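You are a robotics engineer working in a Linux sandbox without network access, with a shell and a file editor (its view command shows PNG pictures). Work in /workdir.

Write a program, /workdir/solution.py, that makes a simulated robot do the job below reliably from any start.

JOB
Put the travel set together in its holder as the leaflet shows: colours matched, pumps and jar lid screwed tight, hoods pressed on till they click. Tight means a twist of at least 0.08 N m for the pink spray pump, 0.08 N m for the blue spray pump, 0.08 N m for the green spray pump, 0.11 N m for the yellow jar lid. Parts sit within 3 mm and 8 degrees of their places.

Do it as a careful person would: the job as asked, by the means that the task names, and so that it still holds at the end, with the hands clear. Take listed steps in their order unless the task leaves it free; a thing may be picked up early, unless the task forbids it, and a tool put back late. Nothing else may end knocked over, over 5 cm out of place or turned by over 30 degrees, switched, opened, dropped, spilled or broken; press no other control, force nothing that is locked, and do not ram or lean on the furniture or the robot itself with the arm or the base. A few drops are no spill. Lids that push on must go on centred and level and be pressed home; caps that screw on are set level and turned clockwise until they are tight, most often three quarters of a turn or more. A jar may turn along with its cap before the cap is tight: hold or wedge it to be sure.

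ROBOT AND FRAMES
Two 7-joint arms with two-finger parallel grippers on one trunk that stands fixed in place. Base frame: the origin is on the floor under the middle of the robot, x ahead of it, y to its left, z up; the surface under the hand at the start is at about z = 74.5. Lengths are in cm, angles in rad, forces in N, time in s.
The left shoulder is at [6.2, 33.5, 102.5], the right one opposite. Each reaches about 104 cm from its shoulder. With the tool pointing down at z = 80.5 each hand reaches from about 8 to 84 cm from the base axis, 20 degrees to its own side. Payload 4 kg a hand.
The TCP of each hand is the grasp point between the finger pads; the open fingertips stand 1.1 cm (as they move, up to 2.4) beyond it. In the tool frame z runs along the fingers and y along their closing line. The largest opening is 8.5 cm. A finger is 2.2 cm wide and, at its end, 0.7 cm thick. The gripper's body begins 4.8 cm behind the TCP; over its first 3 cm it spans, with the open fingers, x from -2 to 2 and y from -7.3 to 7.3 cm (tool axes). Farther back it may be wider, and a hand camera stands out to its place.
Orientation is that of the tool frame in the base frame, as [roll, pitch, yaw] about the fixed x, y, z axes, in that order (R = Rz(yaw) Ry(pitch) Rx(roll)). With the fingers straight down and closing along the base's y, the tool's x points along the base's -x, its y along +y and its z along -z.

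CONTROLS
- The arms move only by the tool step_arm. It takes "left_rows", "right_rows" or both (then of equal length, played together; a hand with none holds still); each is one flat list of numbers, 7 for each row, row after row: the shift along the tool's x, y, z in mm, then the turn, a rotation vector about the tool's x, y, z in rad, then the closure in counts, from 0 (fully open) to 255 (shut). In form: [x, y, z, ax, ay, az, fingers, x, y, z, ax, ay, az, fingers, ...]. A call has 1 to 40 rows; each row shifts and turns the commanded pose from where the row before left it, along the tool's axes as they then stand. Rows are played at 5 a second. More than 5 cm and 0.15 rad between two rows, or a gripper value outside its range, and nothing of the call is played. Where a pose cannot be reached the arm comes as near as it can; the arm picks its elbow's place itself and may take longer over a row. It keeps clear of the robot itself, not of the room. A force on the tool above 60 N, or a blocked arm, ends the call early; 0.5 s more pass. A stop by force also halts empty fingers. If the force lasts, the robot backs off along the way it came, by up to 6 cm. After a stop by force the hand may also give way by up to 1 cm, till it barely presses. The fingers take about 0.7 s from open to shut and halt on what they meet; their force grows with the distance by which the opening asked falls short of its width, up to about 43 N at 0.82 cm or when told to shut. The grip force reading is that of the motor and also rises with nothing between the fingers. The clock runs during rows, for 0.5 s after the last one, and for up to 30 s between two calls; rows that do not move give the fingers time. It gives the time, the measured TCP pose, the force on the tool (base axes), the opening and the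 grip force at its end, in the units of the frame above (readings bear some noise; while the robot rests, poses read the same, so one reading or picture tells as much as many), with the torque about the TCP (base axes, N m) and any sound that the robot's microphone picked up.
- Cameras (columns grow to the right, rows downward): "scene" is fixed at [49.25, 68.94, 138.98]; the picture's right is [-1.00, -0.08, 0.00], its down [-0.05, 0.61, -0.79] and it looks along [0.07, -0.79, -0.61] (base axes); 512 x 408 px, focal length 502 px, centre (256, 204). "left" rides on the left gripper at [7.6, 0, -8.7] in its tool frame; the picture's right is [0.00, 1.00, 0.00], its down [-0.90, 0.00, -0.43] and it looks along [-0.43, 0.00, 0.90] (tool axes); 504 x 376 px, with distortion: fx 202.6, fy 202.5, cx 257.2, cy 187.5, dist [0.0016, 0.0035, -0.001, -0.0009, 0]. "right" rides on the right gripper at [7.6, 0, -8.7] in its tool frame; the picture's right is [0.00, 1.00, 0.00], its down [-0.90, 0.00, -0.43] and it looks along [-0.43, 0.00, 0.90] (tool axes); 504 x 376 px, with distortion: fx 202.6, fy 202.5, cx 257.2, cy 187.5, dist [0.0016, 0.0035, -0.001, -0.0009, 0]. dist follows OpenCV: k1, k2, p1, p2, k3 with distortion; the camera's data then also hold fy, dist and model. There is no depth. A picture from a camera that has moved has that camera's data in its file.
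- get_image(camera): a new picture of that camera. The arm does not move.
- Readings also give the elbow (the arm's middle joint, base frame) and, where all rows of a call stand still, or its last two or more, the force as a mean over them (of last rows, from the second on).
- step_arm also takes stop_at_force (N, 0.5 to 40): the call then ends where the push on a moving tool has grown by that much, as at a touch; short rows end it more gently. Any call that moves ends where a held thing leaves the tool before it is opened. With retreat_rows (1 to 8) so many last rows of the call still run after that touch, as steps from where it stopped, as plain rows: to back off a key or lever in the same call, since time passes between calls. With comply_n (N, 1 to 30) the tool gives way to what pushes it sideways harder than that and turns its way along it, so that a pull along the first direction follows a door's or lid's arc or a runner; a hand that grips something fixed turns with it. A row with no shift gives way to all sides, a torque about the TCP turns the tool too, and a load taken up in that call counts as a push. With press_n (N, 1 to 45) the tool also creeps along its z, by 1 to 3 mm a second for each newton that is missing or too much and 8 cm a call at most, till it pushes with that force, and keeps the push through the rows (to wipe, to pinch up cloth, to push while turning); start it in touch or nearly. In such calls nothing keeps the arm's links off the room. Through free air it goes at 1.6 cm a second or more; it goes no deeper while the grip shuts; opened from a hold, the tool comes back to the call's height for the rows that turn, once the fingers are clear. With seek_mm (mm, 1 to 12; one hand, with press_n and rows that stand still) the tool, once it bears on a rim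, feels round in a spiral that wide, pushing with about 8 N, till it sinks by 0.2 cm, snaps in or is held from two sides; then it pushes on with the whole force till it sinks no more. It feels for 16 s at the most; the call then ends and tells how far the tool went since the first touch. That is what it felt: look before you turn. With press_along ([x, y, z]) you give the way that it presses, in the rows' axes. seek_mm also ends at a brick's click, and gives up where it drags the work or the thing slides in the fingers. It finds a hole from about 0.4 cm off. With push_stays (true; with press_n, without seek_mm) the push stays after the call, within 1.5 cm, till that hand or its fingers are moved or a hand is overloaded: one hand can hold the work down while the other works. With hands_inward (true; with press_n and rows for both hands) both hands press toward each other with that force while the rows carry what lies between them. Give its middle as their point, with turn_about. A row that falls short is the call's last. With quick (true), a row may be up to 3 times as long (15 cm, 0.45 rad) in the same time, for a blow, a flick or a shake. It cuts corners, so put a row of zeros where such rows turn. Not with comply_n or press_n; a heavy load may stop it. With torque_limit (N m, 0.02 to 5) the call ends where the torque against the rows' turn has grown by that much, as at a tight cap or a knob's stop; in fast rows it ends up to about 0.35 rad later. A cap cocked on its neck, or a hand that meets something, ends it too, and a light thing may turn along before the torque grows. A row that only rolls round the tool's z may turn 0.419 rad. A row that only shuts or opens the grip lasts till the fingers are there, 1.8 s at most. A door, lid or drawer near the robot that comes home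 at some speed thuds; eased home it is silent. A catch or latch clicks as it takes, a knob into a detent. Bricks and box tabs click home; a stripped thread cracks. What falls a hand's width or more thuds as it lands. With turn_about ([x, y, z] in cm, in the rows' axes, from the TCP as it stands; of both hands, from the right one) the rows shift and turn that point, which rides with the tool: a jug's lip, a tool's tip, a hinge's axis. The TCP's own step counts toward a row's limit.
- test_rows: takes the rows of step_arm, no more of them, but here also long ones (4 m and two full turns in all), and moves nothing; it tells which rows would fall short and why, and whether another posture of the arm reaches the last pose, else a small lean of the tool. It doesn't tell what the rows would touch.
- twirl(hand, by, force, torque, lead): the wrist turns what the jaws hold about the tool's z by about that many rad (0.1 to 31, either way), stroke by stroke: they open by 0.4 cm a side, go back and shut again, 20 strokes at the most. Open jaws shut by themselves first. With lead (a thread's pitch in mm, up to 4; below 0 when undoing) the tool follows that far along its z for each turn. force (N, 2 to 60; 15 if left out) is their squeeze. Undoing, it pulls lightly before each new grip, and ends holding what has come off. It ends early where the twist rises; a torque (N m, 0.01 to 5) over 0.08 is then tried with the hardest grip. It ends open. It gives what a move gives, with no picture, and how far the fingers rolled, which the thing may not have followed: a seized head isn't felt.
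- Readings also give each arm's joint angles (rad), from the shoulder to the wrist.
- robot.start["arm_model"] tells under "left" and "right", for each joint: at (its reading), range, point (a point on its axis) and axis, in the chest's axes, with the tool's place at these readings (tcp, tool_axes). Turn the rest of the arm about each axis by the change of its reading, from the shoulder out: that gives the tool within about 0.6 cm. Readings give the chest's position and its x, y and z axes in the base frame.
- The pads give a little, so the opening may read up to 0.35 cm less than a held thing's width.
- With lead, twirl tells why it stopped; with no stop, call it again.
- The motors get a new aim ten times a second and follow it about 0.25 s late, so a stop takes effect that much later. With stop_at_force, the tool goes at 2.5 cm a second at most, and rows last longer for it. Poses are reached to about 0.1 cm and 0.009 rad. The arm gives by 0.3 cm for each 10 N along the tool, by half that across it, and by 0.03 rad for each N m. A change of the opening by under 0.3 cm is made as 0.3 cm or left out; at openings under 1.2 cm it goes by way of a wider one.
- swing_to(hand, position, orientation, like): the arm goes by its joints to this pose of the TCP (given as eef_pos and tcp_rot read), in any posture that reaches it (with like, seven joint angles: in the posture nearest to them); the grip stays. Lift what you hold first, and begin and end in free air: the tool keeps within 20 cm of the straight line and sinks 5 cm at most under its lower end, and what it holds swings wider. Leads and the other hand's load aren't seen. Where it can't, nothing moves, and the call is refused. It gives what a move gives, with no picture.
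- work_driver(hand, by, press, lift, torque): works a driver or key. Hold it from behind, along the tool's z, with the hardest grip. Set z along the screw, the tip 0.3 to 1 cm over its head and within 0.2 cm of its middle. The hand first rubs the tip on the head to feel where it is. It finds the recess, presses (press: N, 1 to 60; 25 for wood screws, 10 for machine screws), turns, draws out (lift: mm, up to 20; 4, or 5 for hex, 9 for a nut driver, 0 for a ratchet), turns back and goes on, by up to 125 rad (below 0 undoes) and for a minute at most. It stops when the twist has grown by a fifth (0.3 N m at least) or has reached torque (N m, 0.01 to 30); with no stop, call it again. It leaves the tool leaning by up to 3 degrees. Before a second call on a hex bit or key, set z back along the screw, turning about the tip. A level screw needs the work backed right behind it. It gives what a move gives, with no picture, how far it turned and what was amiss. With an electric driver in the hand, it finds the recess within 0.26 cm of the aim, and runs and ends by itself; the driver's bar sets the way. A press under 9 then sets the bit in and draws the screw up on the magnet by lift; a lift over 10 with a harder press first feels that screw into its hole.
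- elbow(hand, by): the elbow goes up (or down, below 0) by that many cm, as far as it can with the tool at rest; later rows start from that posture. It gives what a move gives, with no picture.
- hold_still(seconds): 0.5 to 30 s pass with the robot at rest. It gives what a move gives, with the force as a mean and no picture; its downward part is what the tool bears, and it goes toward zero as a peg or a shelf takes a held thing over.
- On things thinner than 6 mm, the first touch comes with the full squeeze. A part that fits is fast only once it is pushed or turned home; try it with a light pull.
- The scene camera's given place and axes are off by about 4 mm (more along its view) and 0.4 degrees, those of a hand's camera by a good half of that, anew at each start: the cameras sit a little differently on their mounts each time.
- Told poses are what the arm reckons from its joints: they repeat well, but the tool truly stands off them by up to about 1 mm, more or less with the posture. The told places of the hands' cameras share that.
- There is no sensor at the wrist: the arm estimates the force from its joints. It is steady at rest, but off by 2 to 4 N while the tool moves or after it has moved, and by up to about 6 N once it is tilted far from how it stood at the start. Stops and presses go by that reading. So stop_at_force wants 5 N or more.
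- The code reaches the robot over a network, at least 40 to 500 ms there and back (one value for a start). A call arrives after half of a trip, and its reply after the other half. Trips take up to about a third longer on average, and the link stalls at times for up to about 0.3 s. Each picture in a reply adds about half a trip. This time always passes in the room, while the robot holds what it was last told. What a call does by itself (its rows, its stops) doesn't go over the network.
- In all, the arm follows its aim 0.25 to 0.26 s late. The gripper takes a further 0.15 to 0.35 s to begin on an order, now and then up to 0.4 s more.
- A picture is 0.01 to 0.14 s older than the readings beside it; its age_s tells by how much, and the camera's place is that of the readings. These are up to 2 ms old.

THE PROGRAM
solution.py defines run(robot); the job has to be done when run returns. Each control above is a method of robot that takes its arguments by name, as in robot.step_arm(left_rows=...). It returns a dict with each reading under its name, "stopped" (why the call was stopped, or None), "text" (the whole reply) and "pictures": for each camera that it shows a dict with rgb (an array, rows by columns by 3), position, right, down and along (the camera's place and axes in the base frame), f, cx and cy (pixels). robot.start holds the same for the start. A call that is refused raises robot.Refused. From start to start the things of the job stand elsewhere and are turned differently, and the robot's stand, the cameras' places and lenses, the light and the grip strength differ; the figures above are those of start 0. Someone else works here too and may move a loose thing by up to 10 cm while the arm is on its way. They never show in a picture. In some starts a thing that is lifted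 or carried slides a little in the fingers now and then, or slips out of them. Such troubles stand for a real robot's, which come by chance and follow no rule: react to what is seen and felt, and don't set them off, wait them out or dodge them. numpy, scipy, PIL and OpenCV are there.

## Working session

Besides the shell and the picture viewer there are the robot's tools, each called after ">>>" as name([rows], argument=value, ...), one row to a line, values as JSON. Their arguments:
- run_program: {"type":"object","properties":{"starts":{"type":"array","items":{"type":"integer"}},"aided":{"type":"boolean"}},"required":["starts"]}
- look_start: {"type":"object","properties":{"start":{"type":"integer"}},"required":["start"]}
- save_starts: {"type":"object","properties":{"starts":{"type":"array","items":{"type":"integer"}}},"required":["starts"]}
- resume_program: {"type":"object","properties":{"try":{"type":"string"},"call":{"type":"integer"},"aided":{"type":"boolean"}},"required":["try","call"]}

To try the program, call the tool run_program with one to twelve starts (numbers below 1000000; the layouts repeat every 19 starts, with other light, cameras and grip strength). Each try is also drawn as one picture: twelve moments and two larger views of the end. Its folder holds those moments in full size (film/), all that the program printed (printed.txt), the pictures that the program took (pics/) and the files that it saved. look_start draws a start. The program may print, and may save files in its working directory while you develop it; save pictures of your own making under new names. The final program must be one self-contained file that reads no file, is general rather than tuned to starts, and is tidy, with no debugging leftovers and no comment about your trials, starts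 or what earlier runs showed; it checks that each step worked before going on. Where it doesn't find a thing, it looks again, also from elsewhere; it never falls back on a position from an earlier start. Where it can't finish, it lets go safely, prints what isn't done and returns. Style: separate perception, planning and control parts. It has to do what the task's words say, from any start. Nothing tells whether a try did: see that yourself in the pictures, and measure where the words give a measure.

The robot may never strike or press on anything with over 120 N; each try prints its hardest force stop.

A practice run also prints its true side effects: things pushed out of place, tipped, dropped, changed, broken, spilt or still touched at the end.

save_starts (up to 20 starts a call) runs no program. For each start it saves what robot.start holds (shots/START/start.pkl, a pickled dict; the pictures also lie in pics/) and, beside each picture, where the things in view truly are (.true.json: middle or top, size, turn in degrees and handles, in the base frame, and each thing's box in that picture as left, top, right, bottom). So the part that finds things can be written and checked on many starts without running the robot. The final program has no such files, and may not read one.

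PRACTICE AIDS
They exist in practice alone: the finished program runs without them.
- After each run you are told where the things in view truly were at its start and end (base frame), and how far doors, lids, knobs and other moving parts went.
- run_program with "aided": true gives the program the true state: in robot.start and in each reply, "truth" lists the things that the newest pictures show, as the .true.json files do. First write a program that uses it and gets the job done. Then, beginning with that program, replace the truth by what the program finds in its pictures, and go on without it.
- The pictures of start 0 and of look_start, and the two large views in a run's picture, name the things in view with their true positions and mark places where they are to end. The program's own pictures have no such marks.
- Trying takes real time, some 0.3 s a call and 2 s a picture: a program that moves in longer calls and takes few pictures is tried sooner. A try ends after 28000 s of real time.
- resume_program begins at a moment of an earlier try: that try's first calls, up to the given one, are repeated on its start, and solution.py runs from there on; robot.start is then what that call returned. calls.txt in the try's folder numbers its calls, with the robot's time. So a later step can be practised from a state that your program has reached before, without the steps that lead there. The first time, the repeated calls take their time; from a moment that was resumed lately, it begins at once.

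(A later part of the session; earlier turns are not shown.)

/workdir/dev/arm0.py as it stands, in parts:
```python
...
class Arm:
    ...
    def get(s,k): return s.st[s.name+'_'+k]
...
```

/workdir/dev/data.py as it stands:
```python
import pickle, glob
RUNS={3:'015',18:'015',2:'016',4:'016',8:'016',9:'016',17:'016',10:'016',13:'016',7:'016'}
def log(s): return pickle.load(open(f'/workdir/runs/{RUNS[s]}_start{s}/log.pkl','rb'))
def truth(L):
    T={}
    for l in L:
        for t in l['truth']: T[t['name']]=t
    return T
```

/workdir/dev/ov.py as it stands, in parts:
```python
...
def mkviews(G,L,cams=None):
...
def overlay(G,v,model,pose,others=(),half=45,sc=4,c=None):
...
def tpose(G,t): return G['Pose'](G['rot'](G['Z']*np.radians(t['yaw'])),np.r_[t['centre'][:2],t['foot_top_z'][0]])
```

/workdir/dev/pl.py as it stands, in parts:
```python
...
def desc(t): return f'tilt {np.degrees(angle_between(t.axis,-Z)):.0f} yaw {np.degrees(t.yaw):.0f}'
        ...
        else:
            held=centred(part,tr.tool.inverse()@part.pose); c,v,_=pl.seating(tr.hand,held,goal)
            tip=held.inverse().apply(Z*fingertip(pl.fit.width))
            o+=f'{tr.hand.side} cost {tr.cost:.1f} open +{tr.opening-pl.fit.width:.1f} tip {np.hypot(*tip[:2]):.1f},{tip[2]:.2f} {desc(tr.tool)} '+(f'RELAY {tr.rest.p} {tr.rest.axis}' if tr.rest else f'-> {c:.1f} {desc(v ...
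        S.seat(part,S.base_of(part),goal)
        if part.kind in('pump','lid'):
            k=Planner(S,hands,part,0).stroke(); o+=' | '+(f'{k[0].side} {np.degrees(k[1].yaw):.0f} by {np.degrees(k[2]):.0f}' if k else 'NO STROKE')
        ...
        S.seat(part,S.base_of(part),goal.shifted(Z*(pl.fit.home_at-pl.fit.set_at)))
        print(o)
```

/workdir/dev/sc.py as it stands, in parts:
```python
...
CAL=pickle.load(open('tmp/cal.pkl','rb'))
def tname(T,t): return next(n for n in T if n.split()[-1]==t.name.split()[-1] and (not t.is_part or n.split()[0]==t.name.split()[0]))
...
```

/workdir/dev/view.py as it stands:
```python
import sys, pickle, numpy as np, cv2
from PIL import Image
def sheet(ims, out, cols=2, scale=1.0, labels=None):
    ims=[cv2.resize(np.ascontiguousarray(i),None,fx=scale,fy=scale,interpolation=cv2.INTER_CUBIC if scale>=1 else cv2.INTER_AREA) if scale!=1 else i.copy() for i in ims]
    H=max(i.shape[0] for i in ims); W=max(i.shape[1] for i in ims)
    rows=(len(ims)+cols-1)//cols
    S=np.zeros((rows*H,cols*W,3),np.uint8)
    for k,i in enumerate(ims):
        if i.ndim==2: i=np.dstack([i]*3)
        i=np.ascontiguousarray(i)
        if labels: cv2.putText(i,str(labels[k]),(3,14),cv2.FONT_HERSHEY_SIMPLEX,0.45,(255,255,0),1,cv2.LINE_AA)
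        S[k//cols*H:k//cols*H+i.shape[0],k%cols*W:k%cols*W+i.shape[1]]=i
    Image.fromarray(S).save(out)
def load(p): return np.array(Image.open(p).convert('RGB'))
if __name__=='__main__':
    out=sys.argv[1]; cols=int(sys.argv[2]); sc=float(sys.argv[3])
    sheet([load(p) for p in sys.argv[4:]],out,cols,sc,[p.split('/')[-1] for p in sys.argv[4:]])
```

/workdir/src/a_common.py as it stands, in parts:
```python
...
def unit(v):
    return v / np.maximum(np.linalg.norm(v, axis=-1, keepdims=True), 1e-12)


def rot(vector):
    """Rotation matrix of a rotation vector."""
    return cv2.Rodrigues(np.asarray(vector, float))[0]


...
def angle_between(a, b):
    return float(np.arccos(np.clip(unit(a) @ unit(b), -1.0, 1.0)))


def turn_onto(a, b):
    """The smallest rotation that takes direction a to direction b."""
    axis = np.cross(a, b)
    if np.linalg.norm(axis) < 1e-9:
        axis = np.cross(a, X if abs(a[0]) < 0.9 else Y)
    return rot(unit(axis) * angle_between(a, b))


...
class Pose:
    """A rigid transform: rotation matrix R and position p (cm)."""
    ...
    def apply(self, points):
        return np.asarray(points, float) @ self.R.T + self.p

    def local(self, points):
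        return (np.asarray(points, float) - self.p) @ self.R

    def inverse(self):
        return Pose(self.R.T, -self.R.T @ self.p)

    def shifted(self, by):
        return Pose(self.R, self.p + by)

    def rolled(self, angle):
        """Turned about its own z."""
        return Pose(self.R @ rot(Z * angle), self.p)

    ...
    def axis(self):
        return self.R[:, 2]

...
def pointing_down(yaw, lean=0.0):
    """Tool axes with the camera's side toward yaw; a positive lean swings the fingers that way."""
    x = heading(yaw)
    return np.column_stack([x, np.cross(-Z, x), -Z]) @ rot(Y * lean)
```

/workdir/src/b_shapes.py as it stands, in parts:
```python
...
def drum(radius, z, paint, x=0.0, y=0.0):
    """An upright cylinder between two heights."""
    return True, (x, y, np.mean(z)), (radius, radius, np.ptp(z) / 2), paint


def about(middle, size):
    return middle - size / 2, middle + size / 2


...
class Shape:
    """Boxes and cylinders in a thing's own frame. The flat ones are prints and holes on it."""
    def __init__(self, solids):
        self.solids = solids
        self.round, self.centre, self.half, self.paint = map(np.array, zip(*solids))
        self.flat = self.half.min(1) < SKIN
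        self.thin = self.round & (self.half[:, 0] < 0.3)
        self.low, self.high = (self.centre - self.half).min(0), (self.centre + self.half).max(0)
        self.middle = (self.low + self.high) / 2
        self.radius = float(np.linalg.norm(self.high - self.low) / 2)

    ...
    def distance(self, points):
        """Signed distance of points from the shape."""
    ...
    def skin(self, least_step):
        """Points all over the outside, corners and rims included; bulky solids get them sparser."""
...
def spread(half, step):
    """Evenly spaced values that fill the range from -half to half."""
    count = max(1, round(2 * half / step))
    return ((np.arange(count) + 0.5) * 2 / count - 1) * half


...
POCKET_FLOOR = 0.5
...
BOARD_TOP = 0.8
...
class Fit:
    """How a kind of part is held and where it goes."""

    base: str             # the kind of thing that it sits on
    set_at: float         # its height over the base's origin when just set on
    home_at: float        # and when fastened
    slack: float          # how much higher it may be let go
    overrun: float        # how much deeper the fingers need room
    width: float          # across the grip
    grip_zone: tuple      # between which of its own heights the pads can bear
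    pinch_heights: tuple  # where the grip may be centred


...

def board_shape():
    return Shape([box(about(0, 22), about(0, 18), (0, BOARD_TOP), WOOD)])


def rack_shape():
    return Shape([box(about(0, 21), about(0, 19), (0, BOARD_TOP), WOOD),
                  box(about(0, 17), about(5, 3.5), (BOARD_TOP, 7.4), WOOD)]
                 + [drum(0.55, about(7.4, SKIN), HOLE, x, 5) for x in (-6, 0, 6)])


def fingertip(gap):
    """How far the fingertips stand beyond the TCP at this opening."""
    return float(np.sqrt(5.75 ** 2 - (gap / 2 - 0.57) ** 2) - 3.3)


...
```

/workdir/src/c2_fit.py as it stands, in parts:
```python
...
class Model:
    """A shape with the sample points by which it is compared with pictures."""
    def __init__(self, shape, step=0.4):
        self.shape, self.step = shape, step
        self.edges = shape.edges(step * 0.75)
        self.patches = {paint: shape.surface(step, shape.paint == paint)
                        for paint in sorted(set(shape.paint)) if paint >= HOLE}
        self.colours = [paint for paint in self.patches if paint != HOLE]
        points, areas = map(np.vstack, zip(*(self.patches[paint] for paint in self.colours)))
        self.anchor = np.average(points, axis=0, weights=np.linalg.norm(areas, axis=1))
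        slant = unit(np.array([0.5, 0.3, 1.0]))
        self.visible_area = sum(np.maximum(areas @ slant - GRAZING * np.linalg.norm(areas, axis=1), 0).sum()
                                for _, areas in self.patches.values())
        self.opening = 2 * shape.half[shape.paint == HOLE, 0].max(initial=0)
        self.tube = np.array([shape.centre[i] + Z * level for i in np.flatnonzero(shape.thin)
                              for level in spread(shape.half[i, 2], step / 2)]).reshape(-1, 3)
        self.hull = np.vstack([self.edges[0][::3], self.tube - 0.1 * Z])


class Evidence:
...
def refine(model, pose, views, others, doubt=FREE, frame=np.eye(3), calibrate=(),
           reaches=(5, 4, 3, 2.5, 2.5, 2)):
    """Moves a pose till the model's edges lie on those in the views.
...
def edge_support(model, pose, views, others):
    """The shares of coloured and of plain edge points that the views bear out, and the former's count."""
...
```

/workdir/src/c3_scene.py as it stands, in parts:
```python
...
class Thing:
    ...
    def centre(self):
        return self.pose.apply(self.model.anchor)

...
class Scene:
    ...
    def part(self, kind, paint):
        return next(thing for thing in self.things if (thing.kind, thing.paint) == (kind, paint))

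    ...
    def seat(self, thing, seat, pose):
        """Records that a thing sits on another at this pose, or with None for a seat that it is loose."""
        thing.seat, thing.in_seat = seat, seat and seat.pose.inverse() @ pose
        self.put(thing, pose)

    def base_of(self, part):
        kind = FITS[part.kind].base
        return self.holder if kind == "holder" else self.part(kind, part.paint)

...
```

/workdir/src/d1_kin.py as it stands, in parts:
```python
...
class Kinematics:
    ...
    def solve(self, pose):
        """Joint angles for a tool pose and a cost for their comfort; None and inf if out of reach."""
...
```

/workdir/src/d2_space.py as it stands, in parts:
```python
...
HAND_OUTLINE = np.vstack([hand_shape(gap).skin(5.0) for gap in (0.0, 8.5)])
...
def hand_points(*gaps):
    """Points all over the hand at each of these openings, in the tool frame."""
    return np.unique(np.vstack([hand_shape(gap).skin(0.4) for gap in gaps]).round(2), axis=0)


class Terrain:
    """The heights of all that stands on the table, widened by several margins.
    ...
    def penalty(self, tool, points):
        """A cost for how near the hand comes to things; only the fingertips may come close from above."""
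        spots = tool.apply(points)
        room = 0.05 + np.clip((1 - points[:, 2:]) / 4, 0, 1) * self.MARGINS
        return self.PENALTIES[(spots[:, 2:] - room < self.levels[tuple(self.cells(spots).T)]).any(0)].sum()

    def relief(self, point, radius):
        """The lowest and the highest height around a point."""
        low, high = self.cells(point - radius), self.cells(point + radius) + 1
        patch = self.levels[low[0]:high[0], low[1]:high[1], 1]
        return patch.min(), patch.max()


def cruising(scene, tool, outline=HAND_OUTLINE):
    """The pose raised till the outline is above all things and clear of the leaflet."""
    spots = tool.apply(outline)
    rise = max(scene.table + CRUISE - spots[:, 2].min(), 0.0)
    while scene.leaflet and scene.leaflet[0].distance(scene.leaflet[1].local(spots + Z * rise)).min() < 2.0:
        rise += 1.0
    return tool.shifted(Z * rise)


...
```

View /workdir/tmp/a.png

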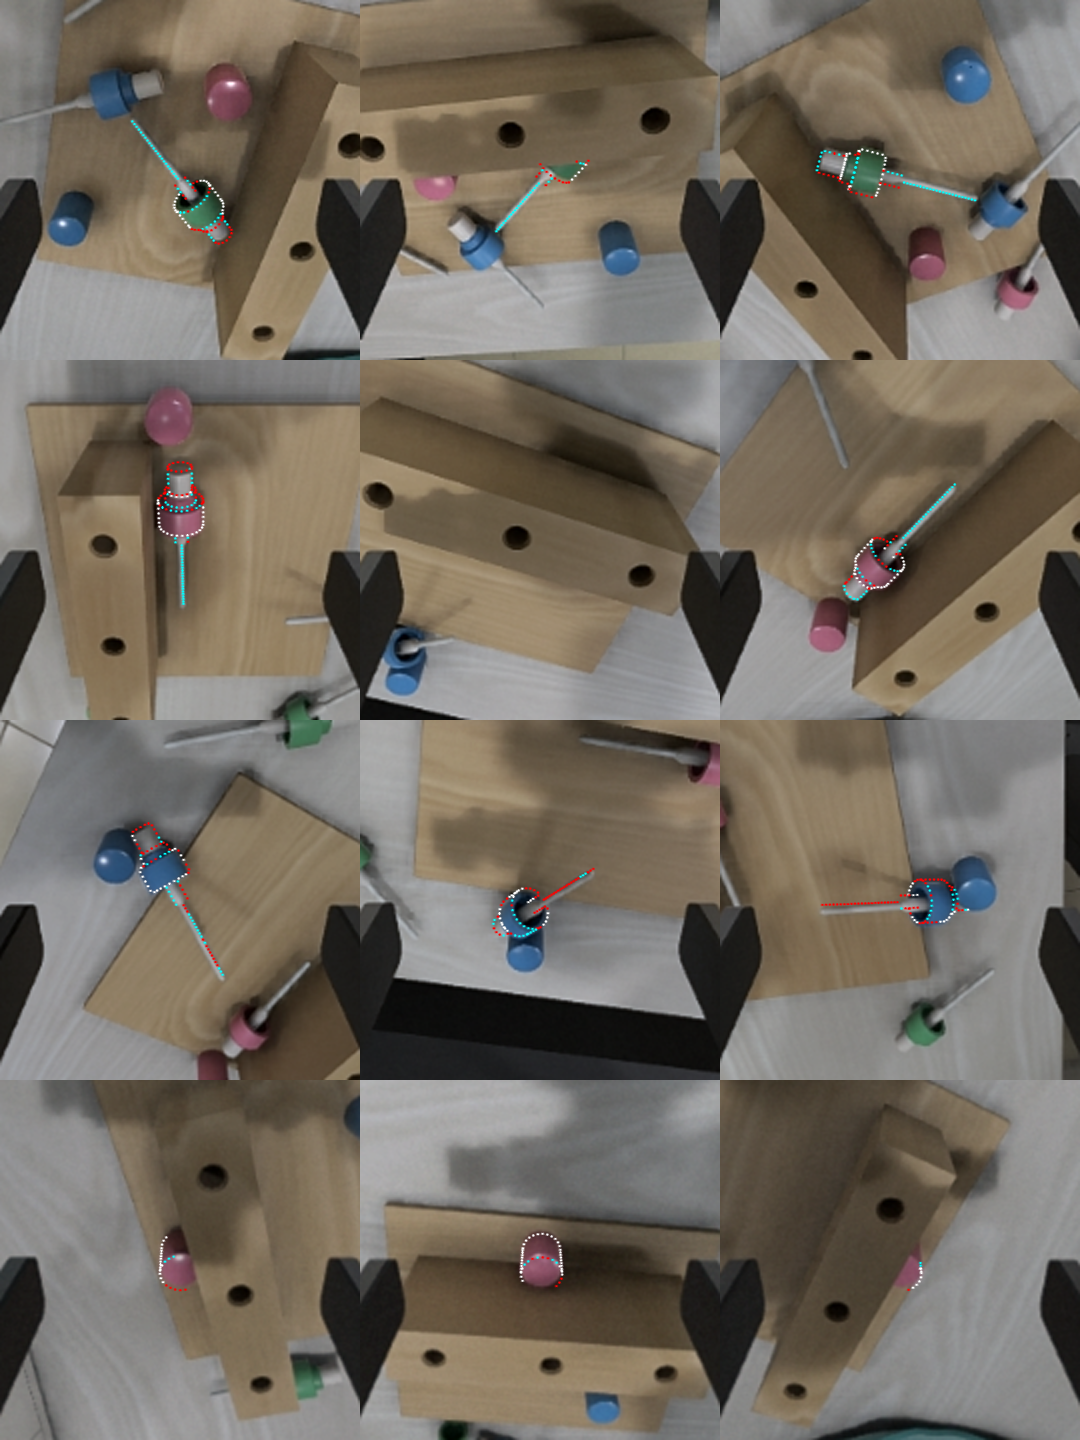

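```bash
cd /workdir && python - <<'EOF'
p='src/b_shapes.py'; s=open(p).read()
old=s[s.index("    width: float          # across"):s.index("def board_shape")]
s=s.replace(old,'''    pinch_heights: tuple  # where on its main body the grip may be centred


FITS = {"bottle": Fit("holder", POCKET_FLOOR, POCKET_FLOOR, 0.8, 0.3, (5.9, 5.0, 6.6)),
        "jar": Fit("holder", POCKET_FLOOR, POCKET_FLOOR, 0.9, -0.35, (2.9, 2.5, 3.2)),
        "pump": Fit("bottle", 7.65, 7.1, 0.35, 0.25, (0.8, 1.1, 1.4)),
        "hood": Fit("pump", 1.8, 1.7, 0.25, 0.25, (1.3, 1.7, 2.1)),
        "lid": Fit("jar", 3.95, 3.45, 0.22, 0.25, (0.7, 0.9, 1.15, 0.2))}


''')
s=s.replace('''        self.middle = (self.low + self.high) / 2
''','''        self.middle, self.width = (self.low + self.high) / 2, float(self.high[0] - self.low[0])
''')
open(p,'w').write(s)
p='src/d2_space.py'; s=open(p).read()
s=s.replace("room = 0.05 + np.clip","room = 0.1 + np.clip")
s=s.replace('''def cruising(scene''','''def outline_with(part, held):
    """The outermost points of the hand and of a part in it."""
    return np.vstack([HAND_OUTLINE, held.apply(part.model.outline)])


def cruising(scene''')
open(p,'w').write(s)
p='src/c2_fit.py'; s=open(p).read()
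s=s.replace('''self.tube - 0.1 * Z])
''','''self.tube - 0.1 * Z])
        self.outline = shape.skin(0.7 * step + 0.4)
''')
open(p,'w').write(s)
EOF
cat > src/d3_grasp.py <<'EOF'
# ======================================================================== planning: grasps

MOST_TILT = np.radians(62)
MOST_SLANT = 0.6
RELEASE_MARGIN = 0.9
STAND_OFF = 3.5


@dataclass(frozen=True, eq=False)
class Grip:
    """A way to hold a part: its pose in the tool frame, its width there, and how poor a hold that is."""

    held: Pose
    width: float
    cost: float = 0.0


@dataclass
class Transfer:
    """A planned move of a part. Without a resting pose it goes to its place in the set."""

    hand: "Hand"
    grip: Grip
    tool: Pose
    opening: float
    cost: float
    rest: Pose = None


def make_grip(part, section, lean, height, depth, offset=0.0, roll=0.0):
    """The grip on one solid of a part, the fingertips a depth past the axis at a height; None if it is none."""
    shape = part.model.shape
    width, axes = 2 * shape.half[section, 0], pointing_down(roll, lean)
    held = Pose(axes, Z * height + axes @ (offset, 0, depth - fingertip(width))).inverse()
    levels = shape.centre[section, 2] + np.linspace(-1, 1, 30) * shape.half[section, 2]
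    across, _, along = held.apply(np.outer(levels, Z)).T
    cover = np.clip(np.minimum(fingertip(width) - along, 1.1 - np.abs(across)) / 0.5, 0, 1)
    contact, (across, _, along) = cover.mean() * np.ptp(levels), held.apply(part.model.outline).T
    if contact < 0.35 or np.any((along < -2.6) & (np.abs(across) < 2.3)):
        return None
    wider = [solid for solid, half in zip(shape.solids, shape.half) if 2 * half[0] > width + 0.01]
    if wider and not part.is_square and Shape(wider).distance(held.local(hand_points(width))).min() < 0.3:
        return None
    return Grip(held, width, 2.5 / min(contact, 1.8) + 0.8 * abs(lean) + 2.5 * (section > 0) + 1.5 * (offset != 0))


def grips(part, random):
    """Ways to hold a part, best first: regular ones on its main body, and random ones for tight spots."""
    shape = part.model.shape
    found = [make_grip(part, 0, *values) for values in itertools.product(
        np.radians(np.arange(-165, 181, 15)), FITS[part.kind].pinch_heights, (0.25, 0.5, 0.9))]
    for section in random.integers(0, 1 if part.is_square else len(shape.solids), 1500):
        reach = shape.half[section, 2] + 0.5
        found.append(make_grip(
            part, section, random.uniform(-np.pi, np.pi), shape.centre[section, 2] + random.uniform(-reach, reach),
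            random.uniform(0.2, 0.9), random.uniform(-0.6, 0.6), 0 if part.is_square else random.uniform(-0.13, 0.13)))
    return sorted(filter(None, found), key=lambda grip: grip.cost)


def rolled_variants(part, pose):
    """The poses in which a part looks the same as in this one; of a round part, one has its y level."""
    if part.is_square:
        return [pose.rolled(angle) for angle in np.arange(4) * np.pi / 2]
    level = np.arctan2(pose.R[2, 1], pose.R[2, 0])
    return [pose.rolled(level + angle) for angle in np.arange(24) * np.pi / 12]


def stood_off(tool):
    """The tool drawn back from a grip, as steeply as the pads can slide along the part."""
    return tool.shifted(STAND_OFF * unit(Z - tool.R[2, 1] * tool.R[:, 1]))


def centred(part, held, width):
    """A part's pose in the tool frame once the fingers have shut on it and set it straight between them."""
    across = held.R[1] * (1, 1, 0)
    if part.is_square:
        across *= np.abs(across) == np.abs(across).max()
    turn, pinch = held.R @ turn_onto(unit(across), held.R[1]), Z * held.local(Z * fingertip(width))[2]
    return Pose(turn, held.apply(pinch) * (1, 0, 1) - turn @ pinch)


class Planner:
    """Plans how the hands take, set down, turn and press one part, with all else as it now stands.

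    Costs get some random spread, so that another try after a setback goes another way.
    """

    def __init__(self, scene, hands, part, spread):
        self.scene, self.hands, self.part, self.fit = scene, hands, part, FITS[part.kind]
        self.terrain, self.spread, self.known = Terrain(scene, part), spread, {}

    def posture(self, hand, tool, outline=HAND_OUTLINE):
        """The cost for the arm of a tool pose that is reached straight from above."""
        cost = hand.kinematics.solve(tool)[1] + angle_between(tool.axis, -Z) ** 4
        if cost < np.inf:
            cost += 0.5 * hand.kinematics.solve(cruising(self.scene, tool, outline))[1]
        return cost + self.spread * self.scene.random.random()

    def room(self, grip, pose, margins, overrun):
        """The (cost, pose, opening) for each look-alike of a part's pose at which the hand fits around it."""
        options, in_part = [], grip.held.inverse()
        for variant in rolled_variants(self.part, pose):
            tool, fitting = (variant @ in_part).shifted(-Z * overrun), []
            slant = abs(tool.R[2, 1])
            for margin in margins if tool.axis[2] < -np.cos(MOST_TILT) and slant < MOST_SLANT else ():
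                points = hand_points(grip.width, grip.width + margin)
                cost = self.terrain.penalty(tool, points)
                if cost < np.inf and slant > 0.05:
                    cost = max(cost, self.terrain.penalty(stood_off(tool), points))
                if cost == np.inf:
                    break
                fitting.append((cost + 1.0 / margin + 4 * slant, variant, grip.width + margin))
            options += sorted(fitting, key=lambda option: option[0])[:1]
        return options

    def best_pose(self, hand, grip, pose, seating=False):
        """The best (cost, pose, opening) for a hand to take or leave the part there, or to seat it."""
        if (grip, pose) not in self.known:
            self.known[grip, pose] = (self.room(grip, pose, (RELEASE_MARGIN,), self.fit.overrun) if seating
                                      else self.room(grip, pose, (0.7, 1.2, 1.9), 0.0))
        if (hand, grip, pose) not in self.known:
            outline, in_part = outline_with(self.part, grip.held), grip.held.inverse()
            options = [(cost + self.posture(hand, variant @ in_part, outline), variant, opening)
                       for cost, variant, opening in self.known[grip, pose]]
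            self.known[hand, grip, pose] = min([(np.inf, None, None)] + options, key=lambda option: option[0])
        return self.known[hand, grip, pose]

    def transfer(self, grips, start, end, seating, limit):
        """The best way under a cost limit to take the part at one pose and leave it at another, or None."""
        best = None
        for grip, hand in itertools.product(grips, self.hands):
            if grip.cost + 2.0 > limit:
                break
            cost = grip.cost
            for pose, seats in sorted([(start, False), (end, seating)], key=lambda s: (grip, s[0]) not in self.known):
                cost += self.best_pose(hand, grip, pose, seats)[0] if cost < limit else 0
            if cost < limit:
                _, variant, opening = self.best_pose(hand, grip, start)
                best, limit = Transfer(hand, grip, variant @ grip.held.inverse(), opening, cost), cost - 0.7
        return best

    def plan(self):
        """A transfer straight to the part's place or else to a free spot from which there is one."""
        ways, start, goal = grips(self.part, self.scene.random), self.part.pose, self.scene.goal(self.part)
        direct = self.transfer(ways, start, goal, True, 30)
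        if direct and direct.cost < 11 + 3 * self.spread:
            return direct
        for rest in self.resting_poses():
            first = self.transfer(ways, start, rest, False, direct.cost - 3 if direct else 30)
            if first and self.transfer(ways, rest, goal, True, 11 + 3 * self.spread):
                first.rest = rest
                return first
        return direct

    def free_spots(self, count):
        """Level, empty places among the things on the table, those handiest for both arms first."""
        known = np.array([t.last_seen[:2] for t in self.scene.things if t.last_seen is not None], np.float32)
        area, spots = cv2.convexHull(known), []
        for spot in GRID[::4, ::4].reshape(-1, 2):
            inside = cv2.pointPolygonTest(area, tuple(spot), True)
            if inside > -1:
                low, high = self.terrain.relief(spot, 1.0 + self.part.model.shape.radius)
                crowding = self.terrain.relief(spot, 9.0)[1] - low
                cost = 0.1 * np.linalg.norm(spot - (48, 0)) + 0.3 * crowding - 0.3 * min(inside, 5)
                if high - low < 0.1 and low < self.scene.table + BOARD_TOP + 0.1:
                    spots.append((cost + self.spread * self.scene.random.random(), np.append(spot, low)))
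        chosen = []
        for _, spot in sorted(spots, key=lambda entry: entry[0]):
            if len(chosen) < count and all(np.linalg.norm(spot - other) > 8 for other in chosen):
                chosen.append(spot)
        return chosen

    def resting_poses(self):
        """Poses in which the part stands or lies at a free spot; a lid on its rim leans the right way."""
        model = self.part.model
        tips = {"pump": [np.pi / 2], "lid": [0.0, 1.4]}.get(self.part.kind, [0.0, np.pi / 2])
        for tip, spot in itertools.product(tips, self.free_spots(3)):
            for yaw in (np.pi, -2.4, 2.4, -1.6, 1.6, -0.8, 0.8, 0.0)[:8 if tip else 2]:
                turn = rot(Z * yaw) @ rot(Y * tip)
                yield Pose(turn, spot - (turn @ model.shape.middle) * (1, 1, 0) - Z * (model.outline @ turn[2]).min())

    def upright_tools(self, tip_height, *gaps):
        """For each hand, the (cost, pose, joints) of the tool above the seated part at yaws all round."""
        place = self.part.pose.p * (1, 1, 0) + Z * (tip_height + fingertip(gaps[0]))
        tools = [Pose(pointing_down(yaw), place) for yaw in -spread(np.pi, np.radians(5))]
        costs = [self.terrain.penalty(tool, hand_points(*gaps)) for tool in tools]
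        return {hand: [(cost + self.posture(hand, tool), tool, hand.kinematics.solve(tool)[0])
                       for cost, tool in zip(costs, tools)] for hand in self.hands}

    def stroke(self):
        """The hand, the first pose and the angle of the best clockwise stroke on the seated cap, or None."""
        width, options = self.part.model.shape.width, []
        height = self.part.seat.pose.p[2] + self.fit.home_at + 0.6
        for hand, ring in self.upright_tools(height, width, width + RELEASE_MARGIN).items():
            for first in range(len(ring)):
                worst, tool, joints = ring[first]
                for steps in range(1, 31):
                    cost, _, following = ring[(first + steps) % len(ring)]
                    if max(worst, cost) == np.inf or abs(following[6] - joints[6]) > 0.6:
                        break
                    worst, joints = max(worst, cost), following
                    options.append((worst + 30 / steps, hand, tool, steps * np.radians(5)))
        return min(options, key=lambda option: option[0])[1:] if options else None

    def pressing(self):
        """The hand and the pose in which shut fingertips rest on top of the seated part, or None."""
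        top = self.part.pose.p[2] + self.part.model.shape.high[2]
        options = [(cost + 0.1 * abs(joints[6] - hand.joints[6]), hand, tool)
                   for hand, ring in self.upright_tools(top, 0.0).items() for cost, tool, joints in ring if cost < np.inf]
        return min(options, key=lambda option: option[0])[1:] if options else None
EOF
python - <<'EOF'
p='/workdir/dev/pl.py'; s=open(p).read()
a=s.index("            held=centred"); b=s.index("        S.seat(part,S.base_of(part),goal)\n")
s=s[:a]+'''            w=tr.grip.width; held=centred(part,tr.tool.inverse()@part.pose,w); c,v,_=pl.best_pose(tr.hand,Grip(held,w),goal,True)
            tip=held.inverse().apply(Z*fingertip(w))
            o+=f'{tr.hand.side[0]} c{tr.cost:.1f} w{w:.1f}+{tr.opening-w:.1f} tip {np.hypot(*tip[:2]):.1f},{tip[2]:.2f} {desc(tr.tool)} sl {abs(tr.tool.R[2,1]):.2f} '+(f'RELAY {tr.rest.p} {tr.rest.axis}' if tr.rest else f'-> {c:.1f} {desc(v@held.inverse())}')
'''+s[b:]
s=s.replace("        print(o)","        if tr is None or tr.cost>7 or tr.rest or 'NO' in o: print(o)")
open(p,'w').write(s)
EOF
time python dev/pl.py 3 18 2 4 8 9 17 10 13 7
```

```text
== 3
pink pump     ptilt  90 0.1 2.0 l c5.1 w2.5+1.9 tip 0.5,0.67 tilt 15 yaw -94 sl 0.00 RELAY [54.8 -9.  75.8] [-1.  0.  0.] | left 102 by 150
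blue pump     ptilt  90 0.1 2.1 r c4.1 w2.5+1.9 tip 0.9,0.57 tilt 15 yaw 157 sl 0.00 RELAY [56.8 -9.  75.8] [-1.  0.  0.] | left 107 by 150
green pump    ptilt  90 0.1 2.1 r c5.6 w2.5+1.2 tip 0.5,0.80 tilt 0 yaw -74 sl 0.00 RELAY [56.8 -9.  75.8] [-1.  0.  0.] | left 112 by 150
== 18
pink pump     ptilt  73 0.1 1.1 r c7.4 w2.5+0.7 tip 0.8,0.95 tilt 13 yaw 171 sl 0.00 -> 2.3 tilt 60 yaw -78 | right 172 by 150
blue pump     ptilt  90 0.1 1.0 r c7.7 w2.5+1.9 tip 0.4,0.85 tilt 30 yaw -1 sl 0.00 -> 2.3 tilt 60 yaw 147 | right 178 by 150
pink hood     ptilt  90 0.1 3.8 r c4.3 w2.3+1.2 tip 0.5,1.17 tilt 15 yaw -90 sl 0.00 RELAY [53.3  7.  76.5] [-1.  0.  0.] | right
== 2
blue pump     ptilt  90 0.1 1.6 r c5.1 w2.5+1.9 tip 0.5,0.67 tilt 15 yaw -2 sl 0.00 RELAY [38.8 -9.  75.8] [-1.  0.  0.] | left 107 by 150
== 4
green bottle  ptilt  90 0.1 2.2 l c4.2 w3.2+1.9 tip 0.9,5.23 tilt 15 yaw -24 sl 0.00 RELAY [52.2 -1.  76.1] [-1.  0.  0.]
blue pump     ptilt  90 0.1 2.7 r c7.3 w2.5+0.7 tip 0.5,0.80 tilt 15 yaw 149 sl 0.26 RELAY [47.1 -1.8 75.8] [-0.7 -0.7  0. ] | left 112 by 150
== 8
pink bottle   ptilt  90 0.1 1.9 l c4.2 w3.2+1.9 tip 0.5,5.90 tilt 0 yaw -28 sl 0.00 RELAY [ 50.2 -13.   76.1] [-1.  0.  0.]
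pink pump     ptilt  90 0.1 2.1 r c3.8 w2.5+1.9 tip 0.9,0.57 tilt 15 yaw 158 sl 0.00 RELAY [ 52.8 -15.   75.8] [-1.  0.  0.] | right 178 by 150
blue pump     ptilt  90 0.1 2.1 r c4.1 w2.5+1.9 tip 0.5,0.80 tilt 0 yaw -167 sl 0.00 RELAY [ 52.8 -15.   75.8] [-1.  0.  0.] | left 112 by 150
green pump    ptilt  90 0.1 2.0 l c5.1 w2.5+1.9 tip 0.5,0.80 tilt 15 yaw -9 sl 0.26 RELAY [ 46.8 -15.   75.8] [-1.  0.  0.] | left 107 by 150
== 9
pink pump     ptilt  90 0.1 2.9 r c5.3 w2.5+1.9 tip 0.5,0.80 tilt 15 yaw -132 sl 0.26 RELAY [ 59.1 -15.8  75.8] [-0.7 -0.7  0. ] | left 92 by 150
blue pump     ptilt  90 0.1 3.1 r c8.2 w0.4+1.9 tip 0.6,-5.55 tilt 28 yaw -149 sl 0.04 RELAY [ 57.1 -15.8  75.8] [-0.7 -0.7  0. ] | left 107 by 150
green pump    ptilt  90 0.1 2.4 r c8.9 w0.4+1.9 tip 0.6,-3.14 tilt 13 yaw -41 sl 0.02 RELAY [ 59.1 -15.8  75.8] [-0.7 -0.7  0. ] | left 107 by 150
green hood    ptilt  90 0.1 1.4 r c7.5 w2.3+1.9 tip 0.2,1.18 tilt 30 yaw 93 sl 0.00 -> 2.3 tilt 60 yaw 154 | left
== 17
pink pump     ptilt  90 0.1 1.1 NO PLAN | left 107 by 150
blue pump     ptilt 116 0.1 2.9 l c8.6 w2.5+1.9 tip 0.5,0.06 tilt 15 yaw 153 sl 0.01 RELAY [40.8 -1.  75.8] [-1.  0.  0.] | left 102 by 150
== 10
blue pump     ptilt  90 0.1 1.1 r c7.9 w2.5+1.9 tip 0.4,0.85 tilt 30 yaw -126 sl 0.00 -> 2.6 tilt 60 yaw -100 | left 112 by 150
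green pump    ptilt  90 0.1 1.0 l c7.6 w2.5+0.7 tip 0.4,0.85 tilt 30 yaw 2 sl 0.00 -> 2.3 tilt 60 yaw 66 | left 112 by 150
pink hood     ptilt   0 0.1 3.6 NO PLAN | right
== 13
blue pump     ptilt  90 0.1 2.0 r c4.6 w2.5+1.2 tip 0.5,0.80 tilt 0 yaw -113 sl 0.00 RELAY [ 50.8 -13.   75.8] [-1.  0.  0.] | left 92 by 150
green pump    ptilt  90 0.1 1.1 l c8.1 w2.5+0.7 tip 0.4,0.75 tilt 45 yaw -35 sl 0.00 -> 1.5 tilt 45 yaw 41 | left 98 by 150
== 7
pink pump     ptilt  90 0.1 2.0 l c6.5 w2.5+1.9 tip 0.2,0.74 tilt 21 yaw -114 sl 0.26 RELAY [34.8  1.  75.8] [-1.  0.  0.] | left 107 by 150
blue pump     ptilt  91 0.1 0.9 l c7.1 w2.5+1.9 tip 0.4,0.85 tilt 31 yaw -80 sl 0.00 -> 2.9 tilt 60 yaw 147 | left 102 by 150
green pump    ptilt  92 0.1 2.0 r c4.7 w2.5+1.2 tip 0.5,0.80 tilt 2 yaw 8 sl 0.00 RELAY [36.8  1.  75.8] [-1.  0.  0.] | left 98 by 150
real	1m42.569s
user	1m44.906s
sys	0m0.168s
```

```bash
cd /workdir && cat > /tmp/t.py <<'EOF'
import sys; sys.path.insert(0,'dev')
from sc import tname; from data import *; from pl import *
np.set_printoptions(precision=2)
for s,n in((17,'pink pump'),(10,'pink hood'),(9,'green pump')):
    S,hands=load(s); part=next(t for t in S.things if t.name==n); R=S.things[1].pose
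    T=truth(log(s)); TR=tpose(G,T['pump rack'])
    print(s,n,R.local(part.pose.p),part.pose.axis@R.R,np.degrees(R.yaw),R.p,'| true',T['pump rack'],TR.local(T[tname(T,part)]['centre']), R.local(part.pose.apply(part.model.shape.middle)))
EOF
python /tmp/t.py; python - <<'EOF'
import sys; sys.path.insert(0,'/workdir/dev')
from view import *
import glob
fs=sorted(glob.glob('/workdir/runs/013_start0/film/*'))+sorted(glob.glob('/workdir/runs/013_start0/*.png'))
print(fs); print(Image.open(fs[0]).size)
EOF
```

```text
17 pink pump [3.64 1.4  2.07] [ 1.    0.02 -0.  ] -90.07444106096122 [ 41.2  -24.11  74.5 ] | true {'name': 'pump rack', 'centre': [41.5, -24.0, 78.2], 'size': [21.0, 19.0, 7.4], 'yaw': -90.0, 'tilt': 0, 'foot_top_z': [74.5, 81.9]} [2.4 1.1 2.1] [2.39 1.38 2.07]
10 pink hood [-0.8   7.47  0.8 ] [-0.  0.  1.] -90.40818614085674 [ 56.28 -35.22  74.5 ] | true {'name': 'pump rack', 'centre': [56.3, -35.3, 78.2], 'size': [21.0, 19.0, 7.4], 'yaw': -90.0, 'tilt': 0, 'foot_top_z': [74.5, 81.9]} [-0.8  7.5  2.1] [-0.8   7.47  2.09]
9 green pump [ 1.55 -0.31  2.07] [ 0.69  0.73 -0.  ] -88.26118604689411 [ 57.53 -34.18  74.5 ] | true {'name': 'pump rack', 'centre': [57.5, -34.3, 78.2], 'size': [21.0, 19.0, 7.4], 'yaw': -88.0, 'tilt': 0, 'foot_top_z': [74.5, 81.9]} [ 0.65 -1.32  2.1 ] [ 0.69 -1.22  2.07]
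['/workdir/runs/013_start0/film/00_268s.png', '/workdir/runs/013_start0/film/01_283s.png', '/workdir/runs/013_start0/film/02_299s.png', '/workdir/runs/013_start0/film/03_316s.png', '/workdir/runs/013_start0/film/04_333s.png', '/workdir/runs/013_start0/film/05_351s.png', '/workdir/runs/013_start0/film/06_351s.png', '/workdir/runs/013_start0/film/07_371s.png', '/workdir/runs/013_start0/film/08_390s.png', '/workdir/runs/013_start0/film/09_411s.png', '/workdir/runs/013_start0/film/10_433s.png', '/workdir/runs/013_start0/film/11_444s.png', '/workdir/runs/013_start0/film.png']
(640, 400)
```

```bash
cd /workdir && cat > /tmp/t.py <<'EOF'
import sys; sys.path.insert(0,'dev')
from sc import tname,CAL; from data import *; from view import *; from pl import *
ims=[]
for s,n in((17,'pink spray pump'),(10,'pink pump hood'),(9,'green spray pump')):
    L=log(s); T=truth(L); V,cams=mkviews(G,[l for l in L if l['tag']==n])
    for h in cams: cams[h].correction=Pose(*CAL[s,h])
    TR=tpose(G,T['pump rack']); M=Model(rack_shape(),0.5)
    for v in V[:3]: ims.append(overlay(G,v,M,TR,[],half=125,sc=2,c=TR.apply([0,5,5])))
sheet(ims,'tmp/a.png',cols=3)
EOF
python /tmp/t.py
```

```text
(no output)
```

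View /workdir/tmp/a.png

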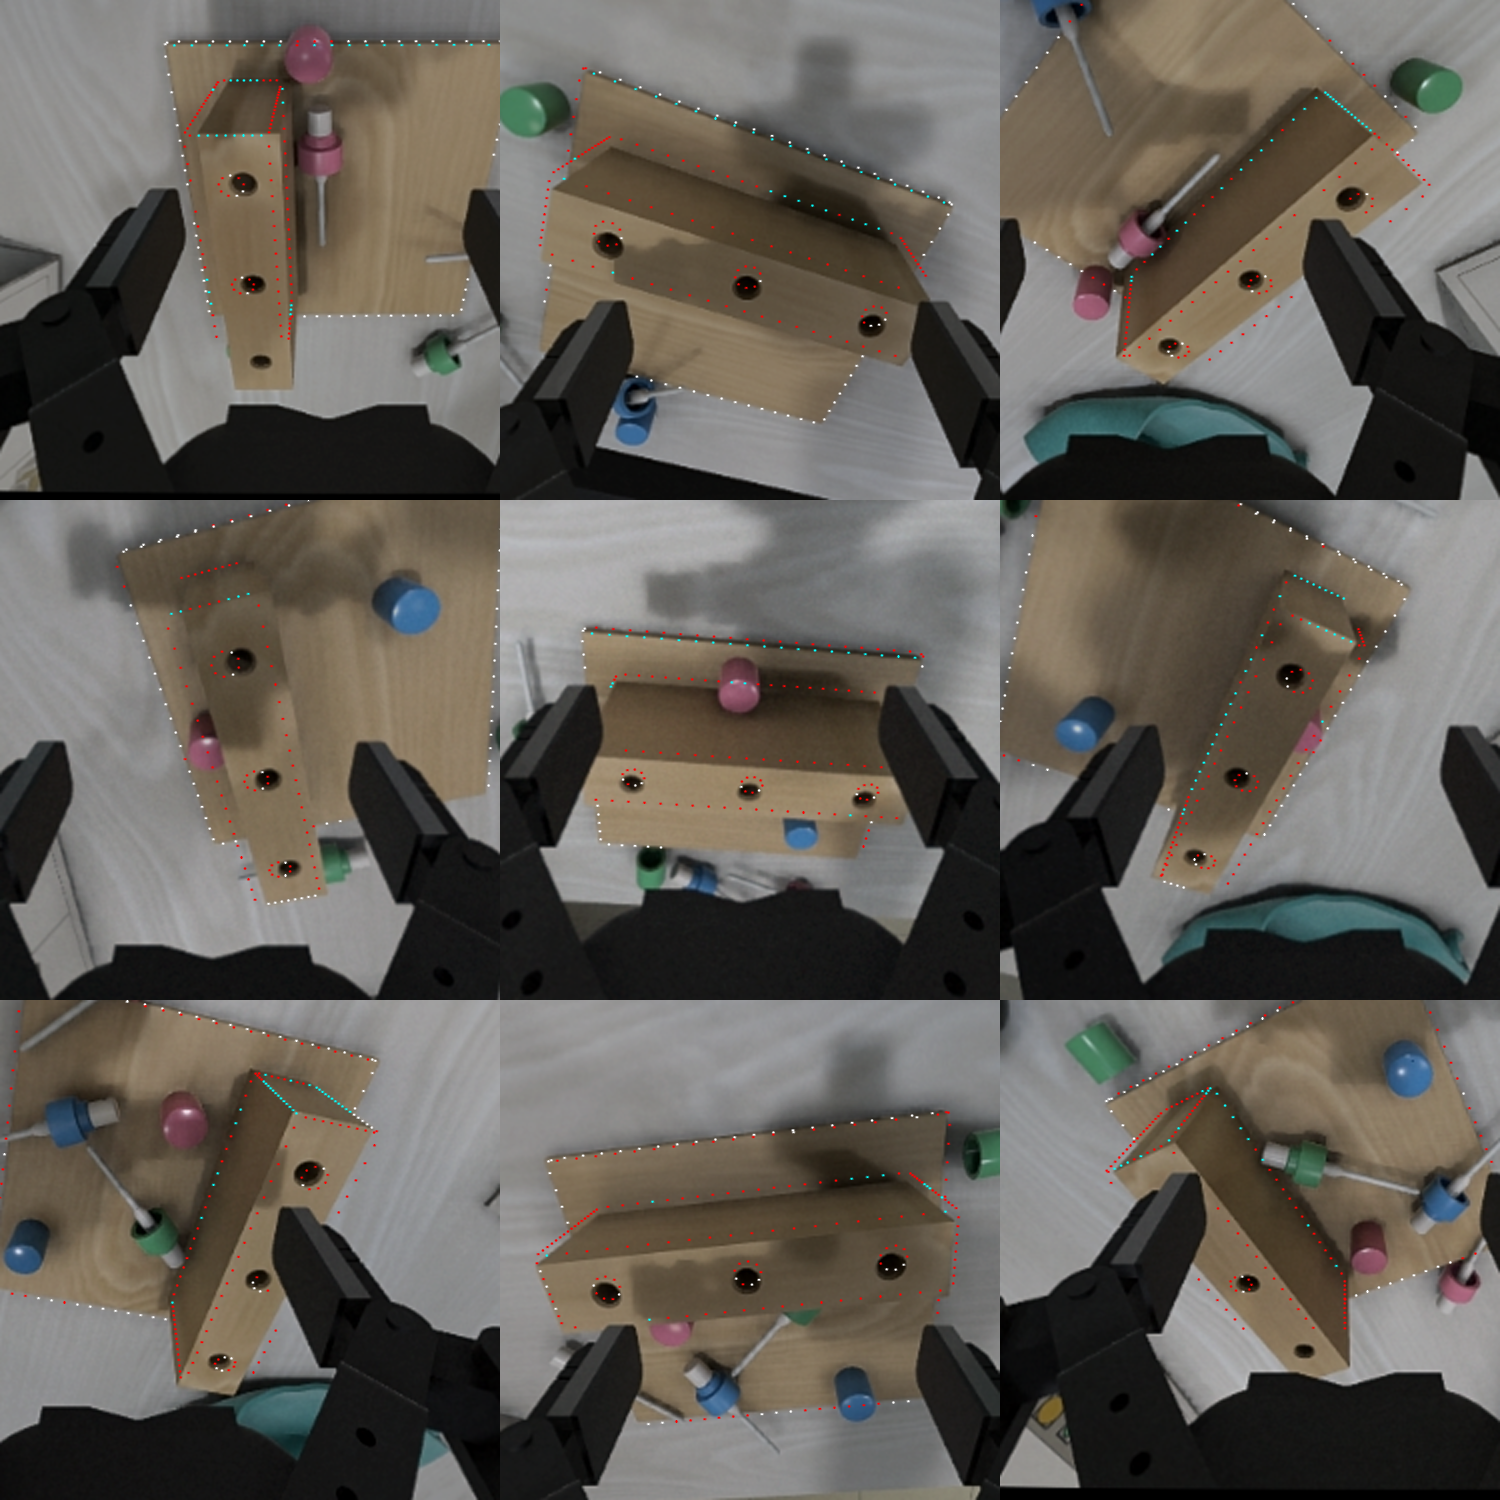

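```bash
cd /workdir && cat > /tmp/t.py <<'EOF'
import sys; sys.path.insert(0,'dev')
from sc import tname,CAL; from data import *; from view import *; from pl import *
D=[]
for s in(17,10,9,3,4,13):
    L=log(s); T=truth(L); V,cams=mkviews(G,[l for l in L if l['tag'].split()[-1] in('pump','hood')][::3])
    for h in cams: cams[h].correction=Pose(*CAL[s,h])
    D.append([tpose(G,T['pump rack']),V])
def shape(p): return Shape([box(about(0,p[0]),about(0,p[1]),(0,0.8),WOOD),box(about(0,p[2]),(p[3],p[4]),(0.8,7.4),WOOD)]+[drum(p[7],about(7.4,SKIN),HOLE,x*p[6],p[5]) for x in(-1,0,1)])
def score(p):
    M=Model(shape(p),1.0); return np.mean([sum(edge_support(M,P,V,[])[:2]) for P,V in D])
p=np.array([21,19,17,3.1,6.3,4.7,6,0.48])
for it in range(3):
    for k in(3,4,2,5,6,7,0,1):
        c=[p+np.eye(8)[k]*d for d in np.array([-.3,-.2,-.1,0,.1,.2,.3])*(0.3 if k==7 else 1)/(1+it/2) if k!=7 or p[7]+d>0.451]
        sc=[score(q) for q in c]; p=c[int(np.argmax(sc))]
    M=Model(shape(p),1.0)
    for d in D: d[0]=refine(M,d[0],d[1],[],FLAT)
    print(p.round(2).tolist(),score(p))
EOF
python /tmp/t.py
```

```text
[20.8, 18.8, 17.0, 2.8, 6.2, 4.5, 6.0, 0.57] 1.62130839157856
[20.87, 18.87, 17.0, 2.8, 6.2, 4.5, 6.0, 0.59] 1.648933399403009
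[20.87, 18.87, 17.0, 2.8, 6.2, 4.5, 6.0, 0.59] 1.6477581873812428
```

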